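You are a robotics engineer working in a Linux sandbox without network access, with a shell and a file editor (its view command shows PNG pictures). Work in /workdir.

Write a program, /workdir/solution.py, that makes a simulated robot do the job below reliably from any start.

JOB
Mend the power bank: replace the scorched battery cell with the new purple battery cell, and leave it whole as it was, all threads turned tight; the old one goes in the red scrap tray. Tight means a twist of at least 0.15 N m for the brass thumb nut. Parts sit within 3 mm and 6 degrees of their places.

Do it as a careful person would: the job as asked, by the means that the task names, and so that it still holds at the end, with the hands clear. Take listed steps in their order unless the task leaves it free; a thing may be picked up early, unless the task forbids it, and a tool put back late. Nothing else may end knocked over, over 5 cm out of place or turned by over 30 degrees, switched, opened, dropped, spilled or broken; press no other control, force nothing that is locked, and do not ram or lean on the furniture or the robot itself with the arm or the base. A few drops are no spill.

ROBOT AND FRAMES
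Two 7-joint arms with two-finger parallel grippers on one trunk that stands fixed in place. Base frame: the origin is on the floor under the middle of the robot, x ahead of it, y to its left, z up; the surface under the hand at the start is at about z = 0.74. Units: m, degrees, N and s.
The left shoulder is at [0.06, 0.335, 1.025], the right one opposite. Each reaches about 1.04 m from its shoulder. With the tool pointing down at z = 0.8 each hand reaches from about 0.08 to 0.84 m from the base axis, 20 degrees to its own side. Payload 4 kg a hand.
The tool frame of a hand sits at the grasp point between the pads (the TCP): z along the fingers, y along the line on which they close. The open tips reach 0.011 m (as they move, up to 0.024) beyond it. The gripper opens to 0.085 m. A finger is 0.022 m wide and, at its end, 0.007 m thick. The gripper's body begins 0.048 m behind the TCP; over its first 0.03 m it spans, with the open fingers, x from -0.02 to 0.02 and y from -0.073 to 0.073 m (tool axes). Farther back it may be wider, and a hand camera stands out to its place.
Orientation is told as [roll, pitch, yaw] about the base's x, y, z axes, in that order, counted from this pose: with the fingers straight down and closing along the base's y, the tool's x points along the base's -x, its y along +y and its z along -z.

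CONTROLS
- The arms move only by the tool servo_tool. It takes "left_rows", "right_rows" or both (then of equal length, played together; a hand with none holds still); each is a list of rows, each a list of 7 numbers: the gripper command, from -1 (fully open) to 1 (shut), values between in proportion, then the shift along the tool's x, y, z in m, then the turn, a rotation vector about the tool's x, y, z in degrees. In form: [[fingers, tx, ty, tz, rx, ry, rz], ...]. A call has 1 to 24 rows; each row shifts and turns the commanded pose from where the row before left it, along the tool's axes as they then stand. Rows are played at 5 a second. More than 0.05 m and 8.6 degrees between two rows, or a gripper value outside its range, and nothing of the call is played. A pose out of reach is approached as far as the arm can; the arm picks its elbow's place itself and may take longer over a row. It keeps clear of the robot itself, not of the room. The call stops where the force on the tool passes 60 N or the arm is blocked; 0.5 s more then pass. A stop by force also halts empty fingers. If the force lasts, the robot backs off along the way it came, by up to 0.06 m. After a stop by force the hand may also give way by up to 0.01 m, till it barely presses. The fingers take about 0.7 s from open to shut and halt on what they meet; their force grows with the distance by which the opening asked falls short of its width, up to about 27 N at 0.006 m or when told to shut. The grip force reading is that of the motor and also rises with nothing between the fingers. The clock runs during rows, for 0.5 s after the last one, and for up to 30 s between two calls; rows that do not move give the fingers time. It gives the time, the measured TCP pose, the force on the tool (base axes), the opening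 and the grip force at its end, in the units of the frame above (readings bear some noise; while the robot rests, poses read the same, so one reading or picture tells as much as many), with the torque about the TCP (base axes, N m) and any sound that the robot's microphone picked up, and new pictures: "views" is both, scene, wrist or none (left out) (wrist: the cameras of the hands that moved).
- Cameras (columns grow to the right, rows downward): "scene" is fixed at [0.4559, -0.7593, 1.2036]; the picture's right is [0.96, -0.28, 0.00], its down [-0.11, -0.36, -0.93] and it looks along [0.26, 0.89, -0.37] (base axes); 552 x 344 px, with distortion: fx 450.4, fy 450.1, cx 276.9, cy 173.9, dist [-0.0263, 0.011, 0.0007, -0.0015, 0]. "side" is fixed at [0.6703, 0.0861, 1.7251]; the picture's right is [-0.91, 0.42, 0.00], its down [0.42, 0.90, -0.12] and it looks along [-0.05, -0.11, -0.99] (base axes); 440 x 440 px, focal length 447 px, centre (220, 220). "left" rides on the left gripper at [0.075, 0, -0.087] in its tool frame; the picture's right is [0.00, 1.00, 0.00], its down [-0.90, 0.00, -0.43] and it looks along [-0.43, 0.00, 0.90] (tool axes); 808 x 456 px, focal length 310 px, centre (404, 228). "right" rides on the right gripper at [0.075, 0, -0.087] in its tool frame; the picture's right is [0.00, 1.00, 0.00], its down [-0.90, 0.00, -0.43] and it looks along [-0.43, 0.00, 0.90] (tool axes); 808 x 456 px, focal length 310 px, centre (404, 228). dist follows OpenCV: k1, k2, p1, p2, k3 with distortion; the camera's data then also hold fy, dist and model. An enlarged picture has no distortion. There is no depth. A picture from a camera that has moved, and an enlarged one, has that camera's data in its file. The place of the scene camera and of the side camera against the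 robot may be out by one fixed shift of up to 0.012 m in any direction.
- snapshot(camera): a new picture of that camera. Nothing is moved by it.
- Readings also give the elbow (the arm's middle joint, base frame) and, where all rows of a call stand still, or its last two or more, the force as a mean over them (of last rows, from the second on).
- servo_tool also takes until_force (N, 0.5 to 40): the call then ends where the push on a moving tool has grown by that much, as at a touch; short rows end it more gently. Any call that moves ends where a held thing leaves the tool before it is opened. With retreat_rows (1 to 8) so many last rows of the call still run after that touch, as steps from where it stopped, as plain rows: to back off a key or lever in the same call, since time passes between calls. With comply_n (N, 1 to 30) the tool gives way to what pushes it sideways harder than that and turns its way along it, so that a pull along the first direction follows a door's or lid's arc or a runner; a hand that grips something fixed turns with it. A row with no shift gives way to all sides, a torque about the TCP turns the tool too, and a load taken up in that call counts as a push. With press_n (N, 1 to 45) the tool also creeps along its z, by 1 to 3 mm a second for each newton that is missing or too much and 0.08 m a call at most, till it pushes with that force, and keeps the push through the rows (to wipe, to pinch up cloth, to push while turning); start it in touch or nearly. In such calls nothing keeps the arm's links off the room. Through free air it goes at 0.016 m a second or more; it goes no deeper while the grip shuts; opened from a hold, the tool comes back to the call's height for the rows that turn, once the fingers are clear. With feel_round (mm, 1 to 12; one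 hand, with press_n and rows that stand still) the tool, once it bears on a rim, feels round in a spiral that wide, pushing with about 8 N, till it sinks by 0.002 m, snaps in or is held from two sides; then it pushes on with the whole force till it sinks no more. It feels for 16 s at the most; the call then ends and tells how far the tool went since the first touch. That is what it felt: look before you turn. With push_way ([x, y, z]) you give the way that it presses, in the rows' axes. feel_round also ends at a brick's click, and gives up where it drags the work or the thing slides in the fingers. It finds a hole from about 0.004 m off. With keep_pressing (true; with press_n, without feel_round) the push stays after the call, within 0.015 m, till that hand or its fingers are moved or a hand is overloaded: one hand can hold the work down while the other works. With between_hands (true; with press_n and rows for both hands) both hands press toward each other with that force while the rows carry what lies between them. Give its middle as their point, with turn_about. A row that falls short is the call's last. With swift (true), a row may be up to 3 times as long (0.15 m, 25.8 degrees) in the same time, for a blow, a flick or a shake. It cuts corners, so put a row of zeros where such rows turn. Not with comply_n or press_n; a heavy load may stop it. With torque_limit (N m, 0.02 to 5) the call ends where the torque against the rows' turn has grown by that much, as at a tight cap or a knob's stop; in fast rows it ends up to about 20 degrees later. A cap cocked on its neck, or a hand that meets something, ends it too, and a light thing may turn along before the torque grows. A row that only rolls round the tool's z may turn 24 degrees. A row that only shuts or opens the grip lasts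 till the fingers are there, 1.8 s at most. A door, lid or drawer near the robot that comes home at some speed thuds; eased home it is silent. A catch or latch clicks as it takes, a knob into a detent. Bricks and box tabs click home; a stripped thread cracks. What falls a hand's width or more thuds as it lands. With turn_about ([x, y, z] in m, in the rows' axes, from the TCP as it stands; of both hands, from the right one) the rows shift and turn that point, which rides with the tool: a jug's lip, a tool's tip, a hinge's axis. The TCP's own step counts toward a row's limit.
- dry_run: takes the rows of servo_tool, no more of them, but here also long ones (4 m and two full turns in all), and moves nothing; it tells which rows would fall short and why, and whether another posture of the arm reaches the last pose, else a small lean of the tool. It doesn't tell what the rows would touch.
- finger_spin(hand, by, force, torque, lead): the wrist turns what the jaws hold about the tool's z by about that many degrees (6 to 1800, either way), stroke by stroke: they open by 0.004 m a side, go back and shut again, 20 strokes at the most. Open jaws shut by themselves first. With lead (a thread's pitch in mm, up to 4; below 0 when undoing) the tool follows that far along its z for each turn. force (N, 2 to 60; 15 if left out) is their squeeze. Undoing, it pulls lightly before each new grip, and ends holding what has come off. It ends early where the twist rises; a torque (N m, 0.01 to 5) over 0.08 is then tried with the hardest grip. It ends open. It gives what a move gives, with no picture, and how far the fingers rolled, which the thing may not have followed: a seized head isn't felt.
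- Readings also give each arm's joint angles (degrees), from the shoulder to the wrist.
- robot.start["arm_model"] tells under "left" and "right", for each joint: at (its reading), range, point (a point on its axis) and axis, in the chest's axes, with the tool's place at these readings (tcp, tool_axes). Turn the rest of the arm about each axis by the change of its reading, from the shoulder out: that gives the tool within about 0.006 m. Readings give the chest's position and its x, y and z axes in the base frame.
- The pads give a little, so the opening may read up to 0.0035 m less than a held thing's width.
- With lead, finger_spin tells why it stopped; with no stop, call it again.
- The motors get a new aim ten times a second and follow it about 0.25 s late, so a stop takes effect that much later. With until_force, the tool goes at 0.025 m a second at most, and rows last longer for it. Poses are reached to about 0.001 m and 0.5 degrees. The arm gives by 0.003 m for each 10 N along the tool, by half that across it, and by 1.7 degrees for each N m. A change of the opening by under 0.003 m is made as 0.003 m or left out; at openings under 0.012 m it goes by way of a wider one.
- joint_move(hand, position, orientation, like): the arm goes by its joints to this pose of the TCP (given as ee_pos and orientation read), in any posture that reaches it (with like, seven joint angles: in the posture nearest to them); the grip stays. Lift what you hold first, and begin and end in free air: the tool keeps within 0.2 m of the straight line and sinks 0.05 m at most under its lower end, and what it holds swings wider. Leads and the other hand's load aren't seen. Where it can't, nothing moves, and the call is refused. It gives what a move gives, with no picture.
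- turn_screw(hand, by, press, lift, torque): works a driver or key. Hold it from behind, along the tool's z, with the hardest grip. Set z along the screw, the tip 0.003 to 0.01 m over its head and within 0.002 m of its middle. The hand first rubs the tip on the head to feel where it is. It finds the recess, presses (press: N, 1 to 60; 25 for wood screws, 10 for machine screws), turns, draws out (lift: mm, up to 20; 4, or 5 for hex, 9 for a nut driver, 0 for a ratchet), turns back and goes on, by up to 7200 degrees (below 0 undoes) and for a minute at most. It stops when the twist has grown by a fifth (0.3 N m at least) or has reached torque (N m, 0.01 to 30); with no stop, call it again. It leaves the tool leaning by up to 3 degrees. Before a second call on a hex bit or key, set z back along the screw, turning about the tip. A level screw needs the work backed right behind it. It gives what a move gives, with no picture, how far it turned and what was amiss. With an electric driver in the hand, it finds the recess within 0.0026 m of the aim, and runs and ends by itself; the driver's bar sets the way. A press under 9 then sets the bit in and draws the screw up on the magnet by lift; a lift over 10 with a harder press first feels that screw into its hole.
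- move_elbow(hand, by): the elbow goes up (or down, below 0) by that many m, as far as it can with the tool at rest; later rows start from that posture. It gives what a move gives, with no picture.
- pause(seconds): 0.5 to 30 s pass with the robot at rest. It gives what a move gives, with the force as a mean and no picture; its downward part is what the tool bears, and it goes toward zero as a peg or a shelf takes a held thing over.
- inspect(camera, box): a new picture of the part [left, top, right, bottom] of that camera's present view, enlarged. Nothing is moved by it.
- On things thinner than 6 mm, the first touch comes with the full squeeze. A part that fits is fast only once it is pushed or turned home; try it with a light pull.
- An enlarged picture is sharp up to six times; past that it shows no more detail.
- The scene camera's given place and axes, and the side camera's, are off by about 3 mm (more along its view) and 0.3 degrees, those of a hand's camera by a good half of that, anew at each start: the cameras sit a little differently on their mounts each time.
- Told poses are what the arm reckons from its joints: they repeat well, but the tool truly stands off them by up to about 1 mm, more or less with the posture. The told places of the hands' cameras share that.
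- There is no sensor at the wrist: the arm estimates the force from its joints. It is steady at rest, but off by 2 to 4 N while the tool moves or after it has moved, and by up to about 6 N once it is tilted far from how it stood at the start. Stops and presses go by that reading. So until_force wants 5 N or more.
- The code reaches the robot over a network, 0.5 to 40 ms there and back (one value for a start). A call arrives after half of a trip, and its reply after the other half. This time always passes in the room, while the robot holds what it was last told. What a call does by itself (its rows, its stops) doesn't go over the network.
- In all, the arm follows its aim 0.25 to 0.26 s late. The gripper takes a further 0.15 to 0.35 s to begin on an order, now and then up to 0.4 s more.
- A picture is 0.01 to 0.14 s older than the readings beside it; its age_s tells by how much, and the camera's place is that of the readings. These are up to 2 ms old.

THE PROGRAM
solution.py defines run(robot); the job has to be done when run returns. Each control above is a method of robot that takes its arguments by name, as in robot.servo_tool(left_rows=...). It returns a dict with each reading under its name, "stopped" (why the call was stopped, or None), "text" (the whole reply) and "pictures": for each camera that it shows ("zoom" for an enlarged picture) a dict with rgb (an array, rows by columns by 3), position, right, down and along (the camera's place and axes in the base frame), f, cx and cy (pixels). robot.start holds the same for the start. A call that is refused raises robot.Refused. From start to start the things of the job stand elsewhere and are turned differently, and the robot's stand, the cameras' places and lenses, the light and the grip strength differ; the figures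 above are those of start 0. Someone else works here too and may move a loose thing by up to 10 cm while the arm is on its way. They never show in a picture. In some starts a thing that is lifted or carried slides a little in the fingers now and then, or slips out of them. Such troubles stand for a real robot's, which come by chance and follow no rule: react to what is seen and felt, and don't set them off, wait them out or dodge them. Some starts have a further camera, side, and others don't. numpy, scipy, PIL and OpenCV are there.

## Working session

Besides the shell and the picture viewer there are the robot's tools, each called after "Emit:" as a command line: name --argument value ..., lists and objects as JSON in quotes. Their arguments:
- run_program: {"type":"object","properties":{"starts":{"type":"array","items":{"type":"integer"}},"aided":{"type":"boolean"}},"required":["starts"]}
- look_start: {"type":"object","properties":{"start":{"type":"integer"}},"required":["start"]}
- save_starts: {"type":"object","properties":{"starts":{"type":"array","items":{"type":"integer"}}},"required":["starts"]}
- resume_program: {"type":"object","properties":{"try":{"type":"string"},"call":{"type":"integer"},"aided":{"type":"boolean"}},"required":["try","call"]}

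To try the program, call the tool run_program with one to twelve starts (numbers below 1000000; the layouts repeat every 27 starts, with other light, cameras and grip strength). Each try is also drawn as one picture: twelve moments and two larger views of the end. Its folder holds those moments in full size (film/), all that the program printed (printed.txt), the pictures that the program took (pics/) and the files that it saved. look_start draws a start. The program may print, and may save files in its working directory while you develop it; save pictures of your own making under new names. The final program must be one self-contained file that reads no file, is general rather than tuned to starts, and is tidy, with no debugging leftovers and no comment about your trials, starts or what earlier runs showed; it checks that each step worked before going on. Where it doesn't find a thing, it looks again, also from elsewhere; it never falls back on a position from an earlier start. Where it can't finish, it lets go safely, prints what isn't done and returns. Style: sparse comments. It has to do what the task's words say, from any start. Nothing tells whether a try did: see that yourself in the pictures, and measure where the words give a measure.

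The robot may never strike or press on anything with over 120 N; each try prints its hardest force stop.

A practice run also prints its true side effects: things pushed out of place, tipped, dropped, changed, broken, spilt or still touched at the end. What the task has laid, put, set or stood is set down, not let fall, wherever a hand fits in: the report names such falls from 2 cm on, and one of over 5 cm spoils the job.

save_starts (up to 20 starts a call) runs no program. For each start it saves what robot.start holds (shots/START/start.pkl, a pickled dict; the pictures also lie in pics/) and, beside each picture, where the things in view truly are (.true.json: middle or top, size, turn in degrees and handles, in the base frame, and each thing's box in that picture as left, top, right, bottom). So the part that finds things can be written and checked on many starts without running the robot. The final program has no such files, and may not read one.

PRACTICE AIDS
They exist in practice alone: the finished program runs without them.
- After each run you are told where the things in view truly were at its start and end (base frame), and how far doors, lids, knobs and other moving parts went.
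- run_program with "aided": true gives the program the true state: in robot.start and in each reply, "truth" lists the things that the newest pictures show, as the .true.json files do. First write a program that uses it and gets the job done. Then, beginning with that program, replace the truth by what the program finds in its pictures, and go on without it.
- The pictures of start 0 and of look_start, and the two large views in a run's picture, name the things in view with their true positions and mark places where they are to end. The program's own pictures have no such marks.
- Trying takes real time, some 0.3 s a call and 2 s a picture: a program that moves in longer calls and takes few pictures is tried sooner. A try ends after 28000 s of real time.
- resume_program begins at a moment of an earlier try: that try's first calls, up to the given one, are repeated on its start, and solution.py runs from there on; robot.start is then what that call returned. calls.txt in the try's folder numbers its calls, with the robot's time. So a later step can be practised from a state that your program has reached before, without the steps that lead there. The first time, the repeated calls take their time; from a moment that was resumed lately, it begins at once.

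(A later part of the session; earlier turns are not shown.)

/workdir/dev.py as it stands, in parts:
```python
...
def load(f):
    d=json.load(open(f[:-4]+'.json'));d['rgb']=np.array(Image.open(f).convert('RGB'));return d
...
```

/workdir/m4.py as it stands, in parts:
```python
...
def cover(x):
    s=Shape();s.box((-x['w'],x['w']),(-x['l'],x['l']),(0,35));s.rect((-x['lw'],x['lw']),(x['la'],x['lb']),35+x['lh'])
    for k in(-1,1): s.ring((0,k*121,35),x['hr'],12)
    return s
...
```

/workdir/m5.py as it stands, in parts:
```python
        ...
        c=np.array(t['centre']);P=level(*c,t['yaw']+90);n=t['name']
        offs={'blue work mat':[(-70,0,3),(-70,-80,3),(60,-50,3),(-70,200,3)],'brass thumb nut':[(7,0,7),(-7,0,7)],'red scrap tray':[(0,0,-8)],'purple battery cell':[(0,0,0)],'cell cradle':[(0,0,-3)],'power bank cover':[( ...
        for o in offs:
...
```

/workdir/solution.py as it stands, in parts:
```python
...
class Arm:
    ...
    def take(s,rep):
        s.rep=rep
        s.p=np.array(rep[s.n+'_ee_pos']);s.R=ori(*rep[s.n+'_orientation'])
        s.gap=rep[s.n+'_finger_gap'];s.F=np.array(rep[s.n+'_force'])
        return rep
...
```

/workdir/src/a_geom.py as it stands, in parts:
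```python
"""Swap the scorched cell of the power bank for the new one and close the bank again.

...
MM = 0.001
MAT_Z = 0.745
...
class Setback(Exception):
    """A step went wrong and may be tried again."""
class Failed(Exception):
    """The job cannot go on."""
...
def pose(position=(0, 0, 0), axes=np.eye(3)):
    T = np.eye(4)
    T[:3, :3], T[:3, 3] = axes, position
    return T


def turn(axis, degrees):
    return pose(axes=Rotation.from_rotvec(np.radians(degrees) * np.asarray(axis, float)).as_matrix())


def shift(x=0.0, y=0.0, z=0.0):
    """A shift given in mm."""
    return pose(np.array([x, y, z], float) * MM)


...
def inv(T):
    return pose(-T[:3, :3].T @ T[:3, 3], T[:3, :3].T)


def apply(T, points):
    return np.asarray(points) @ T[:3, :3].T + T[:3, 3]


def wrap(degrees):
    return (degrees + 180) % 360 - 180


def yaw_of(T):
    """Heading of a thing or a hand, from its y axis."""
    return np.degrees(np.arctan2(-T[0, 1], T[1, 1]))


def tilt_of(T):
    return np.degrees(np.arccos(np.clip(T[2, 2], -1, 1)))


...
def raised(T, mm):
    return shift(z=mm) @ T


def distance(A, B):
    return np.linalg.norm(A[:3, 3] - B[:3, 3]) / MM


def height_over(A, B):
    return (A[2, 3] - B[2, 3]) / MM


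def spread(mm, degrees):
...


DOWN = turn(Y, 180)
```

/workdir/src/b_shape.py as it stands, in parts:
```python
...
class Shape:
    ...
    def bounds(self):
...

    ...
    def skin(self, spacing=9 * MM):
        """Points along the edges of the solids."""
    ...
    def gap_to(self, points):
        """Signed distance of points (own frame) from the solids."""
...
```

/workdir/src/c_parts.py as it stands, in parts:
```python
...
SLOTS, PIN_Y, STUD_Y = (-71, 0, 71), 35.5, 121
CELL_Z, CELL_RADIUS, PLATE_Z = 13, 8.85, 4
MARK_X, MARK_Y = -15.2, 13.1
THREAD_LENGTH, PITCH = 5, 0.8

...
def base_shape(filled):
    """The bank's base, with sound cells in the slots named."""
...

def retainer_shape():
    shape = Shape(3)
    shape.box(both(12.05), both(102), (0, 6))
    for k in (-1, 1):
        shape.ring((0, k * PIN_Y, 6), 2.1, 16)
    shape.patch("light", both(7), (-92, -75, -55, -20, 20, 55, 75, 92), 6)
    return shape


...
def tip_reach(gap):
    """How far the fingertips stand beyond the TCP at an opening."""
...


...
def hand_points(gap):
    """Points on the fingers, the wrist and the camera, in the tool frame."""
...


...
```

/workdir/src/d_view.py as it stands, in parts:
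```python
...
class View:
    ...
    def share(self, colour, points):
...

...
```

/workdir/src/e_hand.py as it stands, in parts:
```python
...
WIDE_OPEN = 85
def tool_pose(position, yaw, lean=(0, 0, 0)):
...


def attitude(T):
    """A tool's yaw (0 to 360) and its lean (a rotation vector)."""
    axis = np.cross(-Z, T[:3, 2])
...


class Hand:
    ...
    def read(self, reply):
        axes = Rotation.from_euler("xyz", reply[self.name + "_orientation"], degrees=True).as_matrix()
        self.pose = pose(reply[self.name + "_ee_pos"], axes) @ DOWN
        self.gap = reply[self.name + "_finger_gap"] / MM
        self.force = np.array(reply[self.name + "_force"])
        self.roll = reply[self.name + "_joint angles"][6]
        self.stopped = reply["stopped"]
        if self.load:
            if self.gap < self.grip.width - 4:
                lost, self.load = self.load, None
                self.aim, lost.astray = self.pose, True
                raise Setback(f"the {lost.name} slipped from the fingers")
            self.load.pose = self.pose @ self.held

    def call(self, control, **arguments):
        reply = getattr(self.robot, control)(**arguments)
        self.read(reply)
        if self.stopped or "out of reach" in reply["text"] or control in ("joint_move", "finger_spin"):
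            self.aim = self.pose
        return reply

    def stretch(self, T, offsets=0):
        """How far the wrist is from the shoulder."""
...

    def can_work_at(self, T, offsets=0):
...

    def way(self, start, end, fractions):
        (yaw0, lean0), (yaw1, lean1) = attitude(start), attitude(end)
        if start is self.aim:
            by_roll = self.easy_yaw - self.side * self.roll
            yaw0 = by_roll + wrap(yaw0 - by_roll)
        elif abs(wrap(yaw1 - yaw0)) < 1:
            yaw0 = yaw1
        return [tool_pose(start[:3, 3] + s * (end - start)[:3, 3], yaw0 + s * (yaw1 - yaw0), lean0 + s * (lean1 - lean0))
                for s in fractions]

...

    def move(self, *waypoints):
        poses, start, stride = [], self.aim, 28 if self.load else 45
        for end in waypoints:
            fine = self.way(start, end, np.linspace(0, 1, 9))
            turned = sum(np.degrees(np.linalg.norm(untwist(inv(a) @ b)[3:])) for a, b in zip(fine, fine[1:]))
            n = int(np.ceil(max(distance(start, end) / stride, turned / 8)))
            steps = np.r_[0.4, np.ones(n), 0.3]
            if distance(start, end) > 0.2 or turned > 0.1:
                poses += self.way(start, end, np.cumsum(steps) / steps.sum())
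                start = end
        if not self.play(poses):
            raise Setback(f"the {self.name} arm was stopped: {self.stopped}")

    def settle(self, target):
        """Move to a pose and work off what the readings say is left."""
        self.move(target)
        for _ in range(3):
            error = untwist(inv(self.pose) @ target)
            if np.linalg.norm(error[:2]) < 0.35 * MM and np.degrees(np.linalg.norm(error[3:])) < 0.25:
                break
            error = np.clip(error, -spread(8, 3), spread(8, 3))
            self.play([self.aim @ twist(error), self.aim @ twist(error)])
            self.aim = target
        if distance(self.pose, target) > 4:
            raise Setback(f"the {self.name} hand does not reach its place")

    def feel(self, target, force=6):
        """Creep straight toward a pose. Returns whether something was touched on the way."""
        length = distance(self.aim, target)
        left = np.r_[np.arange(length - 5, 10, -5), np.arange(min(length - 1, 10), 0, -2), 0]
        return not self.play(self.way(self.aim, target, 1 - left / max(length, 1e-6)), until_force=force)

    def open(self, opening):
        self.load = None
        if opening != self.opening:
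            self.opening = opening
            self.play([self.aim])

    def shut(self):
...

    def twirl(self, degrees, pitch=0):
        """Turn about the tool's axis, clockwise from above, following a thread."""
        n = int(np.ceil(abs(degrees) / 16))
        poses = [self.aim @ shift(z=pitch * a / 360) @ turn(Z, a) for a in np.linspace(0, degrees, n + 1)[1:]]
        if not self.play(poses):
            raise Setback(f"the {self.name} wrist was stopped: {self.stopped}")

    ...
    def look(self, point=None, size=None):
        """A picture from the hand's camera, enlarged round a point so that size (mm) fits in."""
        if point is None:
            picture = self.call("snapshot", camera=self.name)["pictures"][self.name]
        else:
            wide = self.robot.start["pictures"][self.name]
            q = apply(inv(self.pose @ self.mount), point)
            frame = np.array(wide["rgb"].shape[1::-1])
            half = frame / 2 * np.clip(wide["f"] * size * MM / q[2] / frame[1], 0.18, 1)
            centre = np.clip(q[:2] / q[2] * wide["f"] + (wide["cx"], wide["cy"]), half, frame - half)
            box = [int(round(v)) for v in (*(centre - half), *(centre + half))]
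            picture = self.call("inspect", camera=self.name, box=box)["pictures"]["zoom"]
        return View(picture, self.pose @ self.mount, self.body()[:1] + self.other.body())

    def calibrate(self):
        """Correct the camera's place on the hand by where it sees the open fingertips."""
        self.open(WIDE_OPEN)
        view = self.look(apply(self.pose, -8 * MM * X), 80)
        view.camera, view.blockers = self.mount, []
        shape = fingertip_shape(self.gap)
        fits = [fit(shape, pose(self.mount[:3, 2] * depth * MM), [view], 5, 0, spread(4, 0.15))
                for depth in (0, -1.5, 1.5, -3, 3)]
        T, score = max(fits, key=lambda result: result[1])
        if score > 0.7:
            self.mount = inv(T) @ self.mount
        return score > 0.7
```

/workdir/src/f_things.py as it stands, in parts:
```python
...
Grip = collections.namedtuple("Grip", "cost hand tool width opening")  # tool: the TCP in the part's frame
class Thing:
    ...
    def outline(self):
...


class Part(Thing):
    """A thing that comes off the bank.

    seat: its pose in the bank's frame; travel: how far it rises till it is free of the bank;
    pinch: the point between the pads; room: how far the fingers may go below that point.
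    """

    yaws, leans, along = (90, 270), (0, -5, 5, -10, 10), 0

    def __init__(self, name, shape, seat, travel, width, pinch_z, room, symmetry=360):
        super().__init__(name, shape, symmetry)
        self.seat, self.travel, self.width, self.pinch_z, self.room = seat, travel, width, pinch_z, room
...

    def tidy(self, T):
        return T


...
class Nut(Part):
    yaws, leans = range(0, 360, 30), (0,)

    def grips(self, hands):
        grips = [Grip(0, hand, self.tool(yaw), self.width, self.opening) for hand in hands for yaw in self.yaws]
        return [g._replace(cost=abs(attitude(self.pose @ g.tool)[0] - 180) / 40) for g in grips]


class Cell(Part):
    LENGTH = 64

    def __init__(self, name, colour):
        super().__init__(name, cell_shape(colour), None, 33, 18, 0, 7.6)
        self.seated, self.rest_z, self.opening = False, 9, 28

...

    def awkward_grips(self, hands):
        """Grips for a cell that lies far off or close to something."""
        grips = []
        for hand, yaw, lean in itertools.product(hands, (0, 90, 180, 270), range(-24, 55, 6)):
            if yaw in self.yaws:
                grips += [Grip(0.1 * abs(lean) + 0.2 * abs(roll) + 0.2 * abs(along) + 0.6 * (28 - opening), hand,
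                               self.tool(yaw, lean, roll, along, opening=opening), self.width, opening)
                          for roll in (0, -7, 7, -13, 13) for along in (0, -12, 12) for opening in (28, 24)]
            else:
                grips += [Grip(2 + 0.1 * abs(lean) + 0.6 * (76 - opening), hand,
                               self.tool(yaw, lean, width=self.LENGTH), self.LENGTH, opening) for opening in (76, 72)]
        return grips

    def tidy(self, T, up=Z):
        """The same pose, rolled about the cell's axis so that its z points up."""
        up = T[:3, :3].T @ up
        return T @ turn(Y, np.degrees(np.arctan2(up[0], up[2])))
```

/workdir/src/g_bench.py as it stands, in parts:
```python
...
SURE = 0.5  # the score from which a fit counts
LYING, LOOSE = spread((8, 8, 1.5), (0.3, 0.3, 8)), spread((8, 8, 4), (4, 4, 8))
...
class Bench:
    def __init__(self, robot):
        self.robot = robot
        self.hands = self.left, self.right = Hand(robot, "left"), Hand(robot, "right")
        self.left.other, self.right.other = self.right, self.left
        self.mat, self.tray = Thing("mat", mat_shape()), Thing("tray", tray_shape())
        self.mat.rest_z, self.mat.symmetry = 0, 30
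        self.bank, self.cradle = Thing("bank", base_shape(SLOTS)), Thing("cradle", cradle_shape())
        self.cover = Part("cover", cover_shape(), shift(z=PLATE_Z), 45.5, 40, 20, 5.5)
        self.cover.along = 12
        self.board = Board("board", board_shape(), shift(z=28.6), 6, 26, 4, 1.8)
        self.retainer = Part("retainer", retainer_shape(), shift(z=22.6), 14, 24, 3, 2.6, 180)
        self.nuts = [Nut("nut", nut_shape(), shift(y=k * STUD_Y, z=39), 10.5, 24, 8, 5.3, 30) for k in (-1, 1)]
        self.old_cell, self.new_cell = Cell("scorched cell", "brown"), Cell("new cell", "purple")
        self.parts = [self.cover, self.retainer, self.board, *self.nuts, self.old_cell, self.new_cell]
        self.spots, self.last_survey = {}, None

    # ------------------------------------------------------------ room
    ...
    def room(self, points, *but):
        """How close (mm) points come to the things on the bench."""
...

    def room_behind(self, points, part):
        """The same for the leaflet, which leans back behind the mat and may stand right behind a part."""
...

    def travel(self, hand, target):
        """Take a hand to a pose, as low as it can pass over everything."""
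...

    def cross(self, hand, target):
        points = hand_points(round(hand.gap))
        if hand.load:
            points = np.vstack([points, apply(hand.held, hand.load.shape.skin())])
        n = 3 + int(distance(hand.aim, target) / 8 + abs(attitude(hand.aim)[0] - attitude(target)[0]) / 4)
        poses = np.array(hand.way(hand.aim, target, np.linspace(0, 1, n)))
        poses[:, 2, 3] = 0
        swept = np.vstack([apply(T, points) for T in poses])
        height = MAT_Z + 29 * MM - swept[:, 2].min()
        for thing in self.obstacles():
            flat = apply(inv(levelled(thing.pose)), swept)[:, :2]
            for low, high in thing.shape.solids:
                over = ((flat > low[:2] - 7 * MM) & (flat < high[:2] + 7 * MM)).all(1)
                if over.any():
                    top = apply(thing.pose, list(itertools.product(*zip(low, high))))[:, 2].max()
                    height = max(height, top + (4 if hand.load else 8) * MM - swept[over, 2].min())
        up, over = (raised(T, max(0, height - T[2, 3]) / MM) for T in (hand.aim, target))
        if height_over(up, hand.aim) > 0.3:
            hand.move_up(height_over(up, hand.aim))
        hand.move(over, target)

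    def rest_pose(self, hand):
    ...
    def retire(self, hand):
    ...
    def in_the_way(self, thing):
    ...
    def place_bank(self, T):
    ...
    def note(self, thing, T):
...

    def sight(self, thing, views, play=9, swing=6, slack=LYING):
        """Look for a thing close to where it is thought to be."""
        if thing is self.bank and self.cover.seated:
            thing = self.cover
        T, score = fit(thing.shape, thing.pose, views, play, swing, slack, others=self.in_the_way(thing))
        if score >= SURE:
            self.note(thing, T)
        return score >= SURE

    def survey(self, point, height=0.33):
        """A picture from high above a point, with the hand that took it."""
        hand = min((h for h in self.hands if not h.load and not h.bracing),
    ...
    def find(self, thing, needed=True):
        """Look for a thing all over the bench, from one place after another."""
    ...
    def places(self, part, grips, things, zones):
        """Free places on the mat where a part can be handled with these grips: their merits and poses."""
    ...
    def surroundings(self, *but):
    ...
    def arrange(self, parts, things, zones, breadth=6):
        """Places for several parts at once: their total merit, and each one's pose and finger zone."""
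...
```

```bash
cd /workdir && python - <<'E'
import re
def sub(f,a,b):
    s=open(f).read(); assert s.count(a)==1,(f,a,s.count(a)); open(f,'w').write(s.replace(a,b))
f='src/e_hand.py'
sub(f,'''        if start is self.aim:
            by_roll = self.easy_yaw - self.side * self.roll
            yaw0 = by_roll + wrap(yaw0 - by_roll)
        elif abs(wrap(yaw1 - yaw0)) < 1:
            yaw0 = yaw1
''','''        if abs(wrap(yaw1 - yaw0)) < 5:
            yaw0 = yaw1 + wrap(yaw0 - yaw1)
        elif start is self.aim:
            yaw0 = self.yaw()
''')
sub(f,'''    def way(self, start, end, fractions):
''','''    def yaw(self):
        """The tool's yaw, counted on past 0 and 360 as the wrist has rolled."""
        by_roll = self.easy_yaw - self.side * self.roll
        return by_roll + wrap(attitude(self.aim)[0] - by_roll)

    def way(self, start, end, fractions):
''')
sub(f,'''    def move(self, *waypoints):
        poses, start, stride = [], self.aim, 28 if self.load else 45
''','''    def move(self, *waypoints, stride=None):
        poses, start, stride = [], self.aim, stride or (28 if self.load else 45)
''')
sub(f,'''    def settle(self, target):''','''    def rise(self, mm, stride=None):
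        self.move(raised(self.aim, mm), stride=stride)

    def settle(self, target):''')
sub(f,'''    def open(self, opening):''','''    def lower(self, target, forces=(6, 9)):
        """Go down till the hand bears on something. Returns how far (mm) it stays above the target."""
        for force in forces:
            self.feel(raised(target, -3 - force / 3), force)
            if height_over(self.pose, target) < 1.5:
                break
        return height_over(self.pose, target)

    def open(self, opening):''')
sub(f,'''    def call(self, control, **arguments):
        reply = getattr(self.robot, control)(**arguments)
''','''    def call(self, control, **arguments):
        try:
            reply = getattr(self.robot, control)(**arguments)
        except self.robot.Refused as refusal:
            self.aim = self.pose
            raise Setback(f"{control} was refused: {refusal}") from None
''')
sub(f,'''    def twirl(self, degrees, pitch=0):''','''    def take(self, part, grip):
        self.load, self.grip, self.held = part, grip, inv(grip.tool)
        part.seated = False

    def twirl(self, degrees, pitch=0):''')
f='src/g_bench.py'
sub(f,'''    def cross(self, hand, target):
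        points = hand_points(round(hand.gap))
''','''    def passing_height(self, hand, start, end):
        points = hand_points(round(hand.gap))
''')
sub(f,'''        n = 3 + int(distance(hand.aim, target) / 8 + abs(attitude(hand.aim)[0] - attitude(target)[0]) / 4)
        poses = np.array(hand.way(hand.aim, target, np.linspace(0, 1, n)))
''','''        n = 3 + int(distance(start, end) / 8 + abs(attitude(start)[0] - attitude(end)[0]) / 4)
        poses = np.array(hand.way(start, end, np.linspace(0, 1, n)))
''')
sub(f,'''        up, over = (raised(T, max(0, height - T[2, 3]) / MM) for T in (hand.aim, target))
        if height_over(up, hand.aim) > 0.3:
            hand.move_up(height_over(up, hand.aim))
        hand.move(over, target)
''','''        return height

    def cross(self, hand, target):
        height = self.passing_height(hand, hand.aim, target)
        hand.move(at_least(hand.aim, height))
        hand.move(at_least(target, height), target)
''')
sub(f,'''        self.spots, self.last_survey = {}, None
''','''        self.filled, self.spots, self.last_survey = SLOTS, {}, None
''')
sub(f,'''shift(z=PLATE_Z), 45.5, 40''','''shift(z=PLATE_Z), 33, 40''')
sub(f,'''shift(z=22.6), 14, 24''','''shift(z=22.6), 12, 24''')
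sub(f,'''shift(y=k * STUD_Y, z=39), 10.5, 24''','''shift(y=k * STUD_Y, z=NUT_Z), 5.5, 24''')
sub('src/c_parts.py','THREAD_LENGTH, PITCH = 5, 0.8','NUT_Z, THREAD_LENGTH, PITCH = 39, 5, 0.8')
sub('src/f_things.py','None, 33, 18, 0, 7.6','None, 19, 18, 0, 7.6')
sub('src/f_things.py',"travel: how far it rises till it is free of the bank","travel: how far above that it first meets the bank")
sub('src/a_geom.py','''def distance(A, B):''','''def at_least(T, height):
    return raised(T, max(0, height - T[2, 3]) / MM)


def distance(A, B):''')
E
cat > src/h_job.py <<'E'


# ---------------------------------------------------------------- handling parts

HOVER = 50
NUDGES = ((0, 0), (0, 0), (0, 0.9), (0, -0.9), (0.9, 0), (-0.9, 0))


class Handling(Bench):
    def merit(self, hand, tool, opening, part):
        """How well a hand fits in at a part: at most 8, below 0 where it does not."""
        if not hand.can_work_at(tool):
            return -np.inf
        points = np.vstack([apply(tool @ shift(z=-back), hand_points(opening)) for back in (0, 10, 25, HOVER)])
        bank = [self.bank, *(p for p in self.parts if p.seated)] if part.seated else []
        gap = min(self.room(points, part, *bank), self.room_behind(points, part))
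        return min(gap, 8) - 3 * max(2 - gap, 0) - 40 * max(hand.stretch(tool) - 0.66, 0) - hand.stretch(tool)

    def choose_grip(self, part, grips):
        """The best grip with its merit; the merit is below 0 if none of them is free."""
        best, choice = (-np.inf, None), (-np.inf, None)
        for grip in sorted(grips, key=lambda g: g.cost):
            if 8 - grip.cost < best[0]:
                break
            merit = self.merit(grip.hand, part.pose @ grip.tool, grip.opening, part)
            if merit - grip.cost > best[0]:
                best, choice = (merit - grip.cost, grip), (merit, grip)
        return choice

    def close_on(self, part, grips):
        """Look at a part from close by and shut the fingers on it. Returns the grip."""
        grip = self.choose_grip(part, grips)[1]
        if grip is None:
            raise Failed(f"the {part.name} is out of reach")
        hand = grip.hand
        hand.open(grip.opening)
        self.travel(hand, part.pose @ grip.tool @ shift(z=-HOVER))
        thing = self.bank if part.seated and part not in self.nuts else part
        before = part.pose
        view = hand.look(thing.pose[:3, 3], thing.span + 45) if thing.span < 150 else hand.look()
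        if not self.sight(thing, [view]):
            raise Setback(f"the {thing.name} is not where it was")
        if part in self.nuts:
            part.pose = part.pose @ turn(Z, yaw_of(inv(part.pose) @ before))
        tool = part.pose @ grip.tool
        hand.settle(tool @ shift(z=-25))
        if hand.feel(tool) and distance(hand.pose, tool) > 1.5 and hand.feel(tool, 9) and distance(hand.pose, tool) > 4:
            raise Setback(f"something is in the fingers' way at the {part.name}")
        hand.shut()
        if abs(hand.gap - grip.width) > 3:
            raise Setback(f"the fingers missed the {part.name}")
        return grip

    def pick(self, part, grips):
        grip = self.close_on(part, grips)
        grip.hand.take(part, grip)
        grip.hand.held = part.tidy(grip.hand.held, -Z)
        return grip.hand

    def let_go(self, hand):
        if hand.opening == 0:
            hand.open(min(hand.grip.opening if hand.load else round(hand.gap) + 10, WIDE_OPEN))
        hand.bracing = False
        if hand.aim[2, 3] < MAT_Z + 0.09:
            hand.rise(HOVER)

    def set_down(self, hand, T):
        """Put the held part down at a pose and see that it lies there."""
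        part, tool = hand.load, T @ inv(hand.held)
        self.travel(hand, at_least(raised(tool, 12), self.passing_height(hand, tool, tool)))
        if hand.lower(tool) > 8:
            raise Setback(f"something is in the way of the {part.name}")
        self.let_go(hand)
        self.spots.pop(part, None)
        self.note(part, pose(np.r_[part.pose[:2, 3], T[2, 3]], T[:3, :3]))
        view = hand.look(part.pose[:3, 3], part.span + 45) if part.span < 150 else hand.look()
        if not self.sight(part, [view]):
            part.astray = True
            raise Setback(f"the {part.name} does not lie where it was put")

    def plan_places(self):
        waiting = [p for p in (self.cover, self.retainer, self.board, *self.nuts) if p.seated]
        self.spots = {}
        self.spots = self.arrange(waiting, *self.surroundings())[1]

    def park(self, hand, later=()):
        """Put the held part on a free place of the mat, from where one of the later grips can take it."""
        part = hand.load
        grip = hand.grip._replace(tool=inv(hand.held))
        planned = self.spots.pop(part, None)
        if planned and not later and hand.can_work_at(planned[0] @ grip.tool):
            return self.set_down(hand, planned[0])
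        merits, poses = [], []
        for grips in [[grip, g] for g in later] or [[grip]]:
            more = self.places(part, grips, *self.surroundings())
            merits, poses = merits + more[0], poses + more[1]
        if not poses:
            raise Failed(f"there is no room for the {part.name}")
        self.set_down(hand, poses[np.argmax(merits)])

    def fetch(self, part, seat):
        """Pick a part up so that it can be put at a pose; one that lies awkwardly is first laid on the mat."""
        def fitting():
            return [g for g in part.grips(self.hands) if g.hand.can_work_at(seat() @ g.tool)]

        if self.choose_grip(part, fitting())[0] < 0:
            hand = self.pick(part, part.awkward_grips(self.hands))
            self.park(hand, sorted(fitting(), key=lambda g: g.cost)[:4])
        return self.pick(part, fitting())

    def line_up(self, hand):
        """Hold the part beside its seat, and measure both in the same pictures."""
        part = hand.load
        entry = raised(self.bank.pose @ part.seat @ inv(hand.held), part.travel + 8)
        beside = pose(-self.bank.pose[:3, 0] * (part.shape.bounds()[1][0] + 25 * MM)) @ entry
        self.travel(hand, at_least(beside, self.passing_height(hand, beside, entry)))
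        middle = (apply(hand.pose, (0.025 * (part.span > 150), 0, 0.02)) + (self.bank.pose @ part.seat)[:3, 3]) / 2
        views = [hand.look(), hand.look(middle, np.clip(1.5 * part.span, 70, 130))]
        closing = np.abs(hand.held[1, :3]) > 0.7
        slack = spread(np.where(closing, 1, 4), np.where(closing, 6, 1.5) + 10 * Z * (part in self.nuts))
        T, score = fit(part.shape, part.pose, views[::-1], 7, 15 if part in self.nuts else 3, slack)
        if score < SURE:
            raise Setback(f"the {part.name} does not sit well in the fingers")
        hand.held = part.tidy(inv(hand.pose) @ T, -Z)
        part.pose = hand.pose @ hand.held
        if not self.sight(self.bank, views):
            raise Setback("the bank is not where it was")

    def put_back(self, hand):
        part = hand.load
        for nudge in NUDGES:
            self.line_up(hand)
            tool = self.bank.pose @ shift(*nudge) @ part.seat @ inv(hand.held)
            hand.move(at_least(tool, hand.aim[2, 3]), raised(tool, part.travel + 6))
            hand.settle(raised(tool, part.travel + 2.5))
            short = hand.lower(tool)
            if part is self.new_cell and short < 12:
                short = min(hand.lower(tool, (20, 40)), 0)
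            if short < 2:
                self.let_go(hand)
                part.seated = True
                return self.place_bank(self.bank.pose)
        raise Setback(f"the {part.name} does not go into its place")

    def off_seat(self, part, hand):
        """How far (mm) the part is seen from its seat at its worst corner."""
        views = [hand.look(), hand.look(part.pose[:3, 3], np.clip(1.5 * part.span, 70, 130))]
        T, score = fit(part.shape, part.pose, views[::-1], 6, 4, LOOSE)
        if score < SURE or not self.sight(self.bank, views):
            return np.inf
        corners = part.outline().skin(1)
        return np.linalg.norm(apply(part.tidy(T), corners) - apply(part.pose, corners), axis=1).max() / MM


# ---------------------------------------------------------------- the job

STROKE = 300
READY_POSTURE = [0, 30, 0, 80, 0, 70, 0]


class Job(Handling):
    def get_ready(self):
        for hand in self.hands:
            hand.call("joint_move", hand=hand.name, position=self.rest_pose(hand)[:3, 3].tolist(),
                      orientation=[0, 0, 180], like=READY_POSTURE)
        for hand in self.hands:
            for x, y in ((0.7, 0.2), (0.75, 0.1), (0.65, 0.3), (0.75, 0.35)):
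                self.travel(hand, tool_pose((x, y * hand.side, 1.0), 180, np.radians(-25) * Y))
                if hand.calibrate():
                    break
        for thing in (self.mat, self.bank, self.tray, self.new_cell):
            self.find(thing)
        self.find(self.cradle, needed=False)

    def review(self):
        """See where everything is now."""
        self.last_survey = None
        things = [t for t in (self.bank, self.tray, self.cradle, *self.parts) if t.pose is not None and not t.seated]
        view = self.survey(self.mat.pose[:3, 3])[1]
        for thing in [t for t in things if t.astray or not self.sight(t, [view])]:
            self.find(thing, needed=thing is not self.cradle)
        self.spots = {}

    def recover(self):
        for hand in self.hands:
            if not hand.load:
                self.let_go(hand)
        for hand in self.hands:
            if hand.load:
                self.park(hand)
        if self.new_cell.pose is not None:
            self.review()

    # ------------------------------------------------------------ nuts

    def hold_nut(self, nut):
        """One hand steadies the bank by its cover, the other grips the nut."""
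        end = np.sign(nut.seat[1, 3])
        worker = min(self.hands, key=lambda h: h.stretch(tool_pose(nut.pose[:3, 3], 180)) - 0.1 * h.side * end)
        self.retire(worker)
        self.close_on(self.cover, [Grip(0.1 * abs(lean + 5), worker.other,
                                        self.cover.tool(180 - 90 * end, lean, along=-85 * end),
                                        self.cover.width, self.cover.opening) for lean in (0, -5, -10)])
        worker.other.bracing = True
        return self.close_on(nut, nut.grips([worker]))

    def run_nut(self, hand, nut, degrees):
        """Turn the nut along the free part of its thread in long strokes, clockwise above 0."""
        way, left = np.sign(degrees), abs(degrees)
        while left > 1:
            stroke = min(left, STROKE / 2 + way * (hand.yaw() - hand.easy_yaw))
            hand.twirl(way * stroke, PITCH)
            left -= stroke
            hand.open(nut.opening)
            hand.twirl(-way * min(STROKE, left + STROKE / 2))
            hand.shut()

    def spin(self, hand, degrees, **options):
        reply = hand.call("finger_spin", hand=hand.name, by=degrees, lead=np.sign(degrees) * PITCH, **options)
        hand.opening = round(hand.gap) if hand.gap > hand.grip.width + 4 else 0
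        return reply

    def unscrew(self, nut):
        if nut.seated:
            if not self.spots:
                self.plan_places()
            grip = self.hold_nut(nut)
            hand, hand.grip = grip.hand, grip
            if nut.untouched:
                nut.untouched = False
                self.run_nut(hand, nut, -360 * (THREAD_LENGTH / PITCH - 0.8))
            for _ in range(5):
                self.spin(hand, -720)
                if hand.opening == 0:
                    break
            if hand.opening or hand.feel(raised(hand.aim, 14), 12):
                raise Setback("the nut does not come off")
            hand.take(nut, grip)
            self.let_go(hand.other)
            self.park(hand)
        else:
            self.take_off(nut)

    def screw_on(self, nut):
        end = np.sign(nut.seat[1, 3])

        def on_stud():
            nut.seat = shift(y=end * STUD_Y, z=NUT_Z + THREAD_LENGTH) @ turn(Z, yaw_of(inv(self.bank.pose) @ nut.pose))
            return self.bank.pose @ nut.seat

        fresh = not nut.seated
        if fresh:
            self.put_back(self.fetch(nut, on_stud))
        grip = self.hold_nut(nut)
        hand, hand.grip = grip.hand, grip
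        if fresh:
            self.run_nut(hand, nut, 360 * (THREAD_LENGTH / PITCH - 1.6))
        tight = any("torque asked for" in (self.spin(hand, 1080, torque=0.25)["stopped"] or "") for _ in range(3))
        self.let_go(hand)
        nut.seat = shift(y=end * STUD_Y, z=NUT_Z)
        self.place_bank(self.bank.pose)
        down = self.nut_is_down(hand, nut)
        self.let_go(hand.other)
        if not (tight and down):
            raise Setback("the nut is not tight yet")

    def nut_is_down(self, hand, nut):
        views = [hand.look(nut.pose[:3, 3], 70), hand.look()]
        T, score = fit(nut.shape, nut.pose, views[:1], 5, 15, spread(4, (0.5, 0.5, 15)))
        return score >= SURE and self.sight(self.bank, views[::-1]) and distance(T, nut.pose) < 2.5

    # ------------------------------------------------------------ cover, board and retainer

    def take_off(self, part):
        if part.seated and not self.spots:
            self.plan_places()
        if part.seated or self.bank.outline().gap_to(apply(inv(self.bank.pose) @ part.pose, part.shape.skin())).min() < 0.012:
            grips = part.grips(self.hands)
            if part in self.spots:
                grips = [g for g in grips if g.hand.can_work_at(self.spots[part][0] @ g.tool)] or grips
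            was_seated = part.seated
            hand = self.pick(part, grips)
            if was_seated:
                hand.rise(part.travel + 2, stride=5)
            self.park(hand)

    def put_on(self, part):
        if not part.seated:
            hand = self.fetch(part, lambda: self.bank.pose @ part.seat)
            self.put_back(hand)
            if part is not self.cover and self.off_seat(part, hand) > 3.5:
                part.seated, part.astray = False, True
                raise Setback(f"the {part.name} does not sit right")

    # ------------------------------------------------------------ cells

    def find_scorched_cell(self):
        hand, view = self.survey(self.bank.pose[:3, 3], 0.2)
        if not self.sight(self.bank, [view]):
            raise Setback("the bank is not where it was")
        wrapper = np.array([(x, y, CELL_Z + 7) for x in (-4, -2, 2, 4) for y in range(-18, 19, 3)]) * MM
        purple = [view.share("purple", apply(self.bank.pose @ shift(y=slot), wrapper)) for slot in SLOTS]
        if sorted(purple)[1] < 2 * min(purple) + 0.2:
            raise Setback("no cell stands out as scorched")
        slot = SLOTS[np.argmin(purple)]
        self.filled = tuple(s for s in SLOTS if s != slot)
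        self.bank.shape = base_shape(self.filled)
        self.old_cell.seat = self.new_cell.seat = shift(y=slot, z=CELL_Z)
        self.old_cell.seated = True
        self.place_bank(self.bank.pose)

    def press_bank(self, hand):
        """Hold the bank down by its rim, with the fingers astride the cell next to the scorched one."""
        def tool():
            return (self.bank.pose @ shift(y=self.old_cell.seat[1, 3] / MM + 55 * hand.side, z=PLATE_Z)
                    @ turn(Z, 180 - 90 * hand.side) @ DOWN @ turn(Y, 42) @ shift(x=11, z=-tip_reach(29)))

        hand.open(29)
        self.travel(hand, raised(tool(), HOVER))
        if not self.sight(self.bank, [hand.look()]):
            raise Setback("the bank is not where it was")
        hand.settle(raised(tool(), 22))
        if hand.lower(tool()) > 4:
            raise Setback("the fingers do not get down to the bank's rim")
        hand.rise(-4, stride=2)
        hand.bracing = True

    def pull_cell(self):
        cell = self.old_cell
        hand = self.right if cell.seat[1, 3] < 0 else self.left
        self.retire(hand)
        self.press_bank(hand.other)
        self.pick(cell, [Grip(0.1 * abs(lean), hand, cell.tool(180 + 90 * hand.side, lean), cell.width, cell.opening)
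                         for lean in (-6, -12, -18)])
        try:
            hand.rise(cell.travel + 3, stride=2.5)
        except Setback:
            hand.open(cell.opening)
            cell.astray = True
            raise
        self.let_go(hand.other)
        self.retire(hand.other)
        return hand

    def place_in_tray(self, hand, held):
        """The best pose for the scorched cell in the tray, or None."""
        cell, best = self.old_cell, (0, None)
        for y, yaw, roll in itertools.product((0, -10, 10, -18, 18), range(0, 360, 15), (0, -7, 7, -14, 14)):
            T = self.tray.pose @ shift(y=y, z=4 + cell.rest_z) @ turn(Z, yaw) @ turn(Y, roll)
            if hand.can_work_at(T @ inv(held)):
                gap = self.room(np.vstack([apply(T, cell.shape.skin()), apply(T @ inv(held), hand_points(cell.opening))]), cell)
                merit = min(gap, 8) - 0.1 * abs(roll) - 0.02 * abs(y) - 0.004 * abs(attitude(T @ inv(held))[0] - 180)
                best = max(best, (merit, T), key=lambda b: b[0])
        return best[1]

    def scrap_cell(self):
        cell = self.old_cell
        if not cell.seated and (np.abs((inv(self.tray.pose) @ cell.pose)[:3, 3]) < (0.03, 0.05, 0.02)).all():
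            return
        grips = [g for g in cell.grips(self.hands, (0, -12, 12)) if self.place_in_tray(g.hand, inv(g.tool)) is not None]
        hand = self.pull_cell() if cell.seated else self.pick(cell, grips or cell.awkward_grips(self.hands))
        T = self.place_in_tray(hand, hand.held)
        if T is None:
            self.park(hand, grips[:4])
            raise Setback("the scorched cell needs another grip to reach the tray")
        self.travel(hand, raised(T @ inv(hand.held), 45))
        if not self.sight(self.tray, [hand.look()]):
            raise Setback("the tray is not where it was")
        T = self.place_in_tray(hand, hand.held)
        if T is None:
            raise Setback("the tray is out of reach")
        self.set_down(hand, T)

    def load_cell(self):
        cell = self.new_cell
        if not cell.seated:
            hand = self.fetch(cell, lambda: self.bank.pose @ cell.seat)
            self.put_back(hand)
            if self.off_seat(cell, hand) > 3:
                cell.seated, cell.astray = False, True
                raise Setback("the new cell does not sit right")

    # ------------------------------------------------------------ the whole

    def steps(self):
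        inner = [self.cover, self.board, self.retainer]
        return [("look round", self.get_ready),
                *[("take a nut off", functools.partial(self.unscrew, nut)) for nut in self.nuts],
                *[(f"take the {p.name} off", functools.partial(self.take_off, p)) for p in inner],
                ("find the scorched cell", self.find_scorched_cell),
                ("put the scorched cell in the tray", self.scrap_cell),
                ("put the new cell in", self.load_cell),
                *[(f"put the {p.name} back", functools.partial(self.put_on, p)) for p in inner[::-1]],
                *[("screw a nut on tight", functools.partial(self.screw_on, nut)) for nut in self.nuts]]

    def attempt(self, step):
        for tried in range(6):
            try:
                if tried:
                    self.recover()
                return step()
            except Setback as setback:
                print("Setback:", setback)
        raise Failed("too many setbacks")

    def stand_back(self):
        """Put down what is held and take the hands away."""
        for hand in sorted(self.hands, key=lambda h: h.load is not None):
            try:
                if hand.load:
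                    self.park(hand)
            except (Setback, Failed):
                hand.feel(raised(hand.aim, -250))
            self.let_go(hand)
            self.retire(hand)


def run(robot):
    job = Job(robot)
    steps = job.steps()
    try:
        while steps:
            job.attempt(steps[0][1])
            steps.pop(0)
        print("Done: the new cell is in, the bank is shut tight and the scorched cell lies in the tray.")
    except Failed as reason:
        print(f"Stopped: {reason}. Not done:", "; ".join(name for name, _ in steps))
    try:
        job.stand_back()
    except Setback as setback:
        print("The hands may not be clear:", setback)
E
python - <<'E'
def sub(f,a,b):
    s=open(f).read(); assert s.count(a)==1,(f,a,s.count(a)); open(f,'w').write(s.replace(a,b))
f='/workdir/src/f_things.py'
sub(f,'''    def tidy(self, T):
        return T
''','''    def awkward_grips(self, hands):
        return self.grips(hands)

    def tidy(self, T, up=Z):
        return T
''')
sub(f,'''    yaws, leans = range(0, 360, 30), (0,)
''','''    yaws, leans, untouched = range(0, 360, 30), (0,), True
''')
f='/workdir/src/g_bench.py'
sub(f,'''    def sight(self, thing, views, play=9, swing=6, slack=LYING):
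        """Look for a thing close to where it is thought to be."""
        if thing is self.bank and self.cover.seated:
            thing = self.cover
        T, score = fit(thing.shape, thing.pose, views, play, swing, slack, others=self.in_the_way(thing))
''','''    def sight(self, thing, views):
        """Look for a thing close to where it is thought to be."""
        if thing is self.bank and self.cover.seated:
            thing = self.cover
        swing = 15 if isinstance(thing, (Nut, Cell)) else 5
        slack = LOOSE if isinstance(thing, Cell) or tilt_of(thing.pose) > 2 else LYING
        T, score = fit(thing.shape, thing.pose, views, 9, swing, slack, others=self.in_the_way(thing))
''')
sub(f,'''                if score >= SURE:
                    return self.note(thing, T)
''','''                if score >= SURE:
                    self.note(thing, T)
                    if isinstance(thing, Part) and thing.seat is not None and not thing.seated:
                        thing.seated = thing.is_home(inv(self.bank.pose) @ thing.pose)
                    return
''')
f='/workdir/src/f_things.py'
sub(f,'''    def tidy(self, T, up=Z):
        return T
''','''    def tidy(self, T, up=Z):
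        return T

    def is_home(self, T):
        """Whether a pose in the bank's frame is the seat."""
        return distance(T, self.seat) < 3 and abs(yaw_of(inv(self.seat) @ T)) < 4 and tilt_of(T) < 2.5
''')
sub(f,'''        return [g._replace(cost=abs(attitude(self.pose @ g.tool)[0] - 180) / 40) for g in grips]
''','''        return [g._replace(cost=abs(attitude(self.pose @ g.tool)[0] - 180) / 40) for g in grips]

    def is_home(self, T):
        return distance(T, self.seat) < THREAD_LENGTH + 2
''')
E
cat > src/z_debug.py <<'E'


# ================================================================ DEV ONLY
import pickle as _pickle, time as _time, traceback as _tb
np.set_printoptions(precision=2, suppress=True, linewidth=220)
_LOG = open("log.txt", "w")
_S = dict(t=0, calls=0, pics=0, truth=[], job=None, fits=[], rec=0)
def _log(*a): print(f"[{_S['calls']:4d} {_S['t']:6.1f}]", *a, file=_LOG, flush=True)
def _sh(T): return np.r_[T[:3, 3] * 1000, Rotation.from_matrix(T[:3, :3]).as_euler("xyz", degrees=True)].round(2)
def _name(shape):
    j = _S["job"]
    for t in [j.mat, j.bank, j.tray, j.cradle, *j.parts]:
        if t.shape is shape: return t.name
    return "?"
_call0 = Hand.call
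def _call(self, control, **kw):
    _S["calls"] += 1
    read = self.read
    def spy(reply):
        _S["t"] = reply["time"]
        if control in ("snapshot", "inspect"):
            _S["pics"] += 1; _S["truth"] = reply.get("truth") or []
        else:
            n = self.name
            _log("  ", n[0].upper(), control[:6], len(kw.get(n + "_rows", [])), {k: v for k, v in kw.items() if k in ("until_force", "by")} or "",
                 np.array(reply[n + "_ee_pos"]) * 1000, reply[n + "_orientation"], "F", reply[n + "_force"], "gap", round(reply[n + "_finger_gap"] * 1000, 1),
                 "q7", reply[n + "_joint angles"][6], (reply["stopped"] or "")[:160].replace("the force on the tool changed by as much as was asked", "TOUCH").split("TOUCH")[0] + ("TOUCH" if "as much as was asked" in (reply["stopped"] or "") else ""),
                 reply.get("sound") or "", reply.get("fingers rolled") or "", "OOR" if "out of reach" in reply["text"] else "")
            extra = [l for l in reply["text"].split("\n") if not l.startswith(("left_", "right_", "time", "chest", "stopped", "fingers rolled", "strokes", "truth"))]
            if extra: _log("      text:", " | ".join(extra)[:400])
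        read(reply)
    self.read = spy
    try: return _call0(self, control, **kw)
    finally: del self.read
Hand.call = _call
_look0 = Hand.look
def _look(self, *a, **k):
    v = _look0(self, *a, **k); v.index = _S["pics"]; v.truth = _S["truth"]; return v
Hand.look = _look
_KEY = {"mat": "blue work mat", "bank": "power bank", "tray": "red scrap tray", "cradle": "cell cradle", "cover": "power bank cover", "retainer": "cell retainer",
        "board": "charge board", "nut": "brass thumb nut", "scorched cell": "scorched battery cell", "new cell": "purple battery cell"}
_fit0 = fit
def fit(shape, T, views, play, swing, slack, axis=Z, others=(), taken=()):
    t0 = _time.process_time()
    R, score = _fit0(shape, T, views, play, swing, slack, axis, others, taken)
    name, tr = _name(shape), ""
    if name != "?":
        low, high = shape.bounds(); c = apply(R, (low + high) / 2)
        ts = [t for t in views[0].truth if t["name"] == _KEY[name]]
        if ts:
            t = min(ts, key=lambda t: np.linalg.norm(t["centre"] - c))
            tr = f"ERR {((c - t['centre']) * 1000).round(1)} yaw {(yaw_of(R) - t['yaw']) % 180 - 90:.1f} tilt {t.get('tilt')}"
    _log(f"fit#{len(_S['fits'])}", name, "pic", [v.index for v in views], "play", play, f"score {score:.2f}", _sh(R), "moved", _sh(inv(T) @ R), tr, f"{_time.process_time() - t0:.1f}s")
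    pack = lambda things: [(_name(s), s.solids, P) for s, P in things]
    _S["fits"].append(dict(name=name, T0=T, T=R, score=score, play=play, swing=swing, slack=slack, others=pack(others), taken=taken, filled=_S["job"].filled,
                           views=[(v.index, v.camera, pack(v.blockers)) for v in views]))
    _pickle.dump(_S["fits"], open("fits.pkl", "wb"))
    return R, score
def _trace(cls, *names):
    for n in names:
        def make(n, f):
            def g(self, *a, **k):
                _log(">>", n, *[x.name for x in a if hasattr(x, "name")])
                t0 = _time.process_time()
                try: r = f(self, *a, **k)
                except (Setback, Failed) as e:
                    _log("!!", n, e); raise
                if n == "choose_grip" and r[1] is not None: _log("   grip", round(r[0], 1), r[1].hand.name, _sh(r[1].tool), r[1].opening)
                if n == "plan_places": _log("   spots", {p.name: _sh(s[0])[[0, 1, 5]] for p, s in self.spots.items()}, f"{_time.process_time() - t0:.1f}s")
                if n in ("off_seat", "nut_is_down", "lower"): _log("   ->", n, r)
                if n == "line_up": _log("   held", _sh(inv(a[0].held)), "nominal", _sh(a[0].grip.tool))
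                return r
            return g
        setattr(cls, n, make(n, getattr(cls, n)))
_trace(Job, "get_ready", "review", "recover", "unscrew", "screw_on", "take_off", "put_on", "find_scorched_cell", "press_bank", "pull_cell", "scrap_cell", "load_cell",
       "choose_grip", "close_on", "set_down", "plan_places", "park", "line_up", "put_back", "off_seat", "nut_is_down", "find", "stand_back")
_trace(Hand, "lower", "calibrate")
_init0 = Job.__init__
def _init(self, robot):
    _init0(self, robot); _S["job"] = self
Job.__init__ = _init
_run0 = run
def run(robot):
    try: _run0(robot)
    except Exception:
        _log(_tb.format_exc()); raise
E
cat > build.sh <<'E'
#!/bin/bash
# build.sh [dev [extra.py]]
cd /workdir; cat src/[a-y]_*.py > solution.py
if [ "$1" = dev ]; then cat src/z_debug.py $2 >> solution.py; fi
python -c "import ast;ast.parse(open('solution.py').read())" && wc -l solution.py
E
chmod +x build.sh; ./build.sh; python -m pyflakes solution.py 2>&1 | head; python - <<'E'
import json,glob
for k in range(27):
    seen={}
    for f in glob.glob(f'/workdir/shots/{k}/pics/*.true.json'):
        for t in json.load(open(f))['things']:
            if 'centre' in t: seen[t['name']]=t
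    print(k,*[f"{n.split()[-1]}:{seen[n]['centre'][0]:.3f},{seen[n]['centre'][1]:.3f},{seen[n]['yaw']:.0f}" if n in seen else n.split()[-1]+':?' for n in ('power bank cover','red scrap tray','purple battery cell','cell cradle')])
E
```

```text
1507 solution.py
python3.13: No module named pyflakes
0 cover:0.655,-0.040,-90 tray:0.737,0.150,-90 cell:0.851,-0.230,-125 cradle:0.725,-0.240,-90
1 cover:0.705,0.060,-90 tray:0.725,0.275,-77 cell:0.834,-0.025,144 cradle:0.775,-0.140,-90
2 cover:0.605,0.110,-90 tray:0.703,0.202,68 cell:0.680,0.021,147 cradle:0.675,-0.090,-90
3 cover:0.655,0.060,-90 tray:0.642,0.269,179 cell:0.649,-0.165,-12 cradle:0.725,-0.140,-90
4 cover:0.655,-0.040,-90 tray:0.737,0.150,-90 cell:0.786,-0.152,77 cradle:0.725,-0.240,-90
5 cover:0.655,0.010,-90 tray:0.737,0.200,-90 cell:0.653,-0.220,-97 cradle:0.725,-0.190,-90
6 cover:0.605,0.060,-90 tray:0.711,0.136,156 cell:0.612,-0.142,-92 cradle:0.675,-0.140,-90
7 cover:0.605,-0.040,-90 tray:0.709,0.073,-61 cell:0.592,-0.199,7 cradle:0.675,-0.240,-90
8 cover:0.555,-0.090,-90 tray:0.577,0.117,-164 cell:0.672,-0.317,-100 cradle:0.625,-0.290,-90
9 cover:0.605,0.110,-90 tray:0.687,0.300,-90 cell:0.736,-0.033,-85 cradle:?
10 cover:0.655,-0.090,-90 tray:0.739,0.064,-78 cell:0.761,-0.186,46 cradle:0.725,-0.290,-90
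11 cover:0.655,0.060,-90 tray:? cell:0.776,-0.154,-109 cradle:0.725,-0.140,-90
12 cover:0.655,0.110,-90 tray:? cell:0.664,-0.147,-56 cradle:0.725,-0.090,-90
13 cover:0.655,0.110,-90 tray:0.696,0.317,-5 cell:0.934,0.031,95 cradle:0.725,-0.090,-90
14 cover:0.555,-0.040,-90 tray:0.549,0.173,-156 cell:0.686,-0.259,60 cradle:0.625,-0.240,-90
15 cover:0.605,0.110,-90 tray:0.710,0.181,-178 cell:0.726,-0.106,177 cradle:0.675,-0.090,-90
16 cover:0.605,-0.090,-90 tray:0.627,0.121,17 cell:0.738,-0.186,154 cradle:0.675,-0.290,-90
17 cover:0.605,-0.090,-90 tray:0.708,-0.050,61 cell:0.732,-0.278,26 cradle:0.675,-0.290,-90
18 cover:0.555,0.060,-90 tray:0.637,0.250,-90 cell:0.625,-0.067,33 cradle:0.625,-0.140,-90
19 cover:0.655,-0.090,-90 tray:0.761,0.024,-122 cell:0.696,-0.327,-16 cradle:0.725,-0.290,-90
20 cover:0.555,0.110,-90 tray:0.570,0.312,2 cell:0.676,-0.101,127 cradle:0.625,-0.090,-90
21 cover:0.605,-0.040,-90 tray:0.687,0.150,-90 cell:0.608,-0.240,-70 cradle:0.675,-0.240,-90
22 cover:0.655,-0.040,-90 tray:? cell:0.837,-0.147,78 cradle:0.725,-0.240,-90
23 cover:0.655,0.060,-90 tray:0.570,0.181,84 cell:0.790,-0.180,6 cradle:0.725,-0.140,-90
24 cover:0.705,-0.040,-90 tray:0.711,0.179,52 cell:0.693,-0.207,161 cradle:0.775,-0.240,-90
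25 cover:0.605,-0.090,-90 tray:0.687,0.100,-90 cell:0.725,-0.237,-70 cradle:0.675,-0.290,-90
26 cover:0.555,-0.040,-90 tray:0.637,0.150,-90 cell:0.705,-0.258,24 cradle:0.625,-0.240,-90
```

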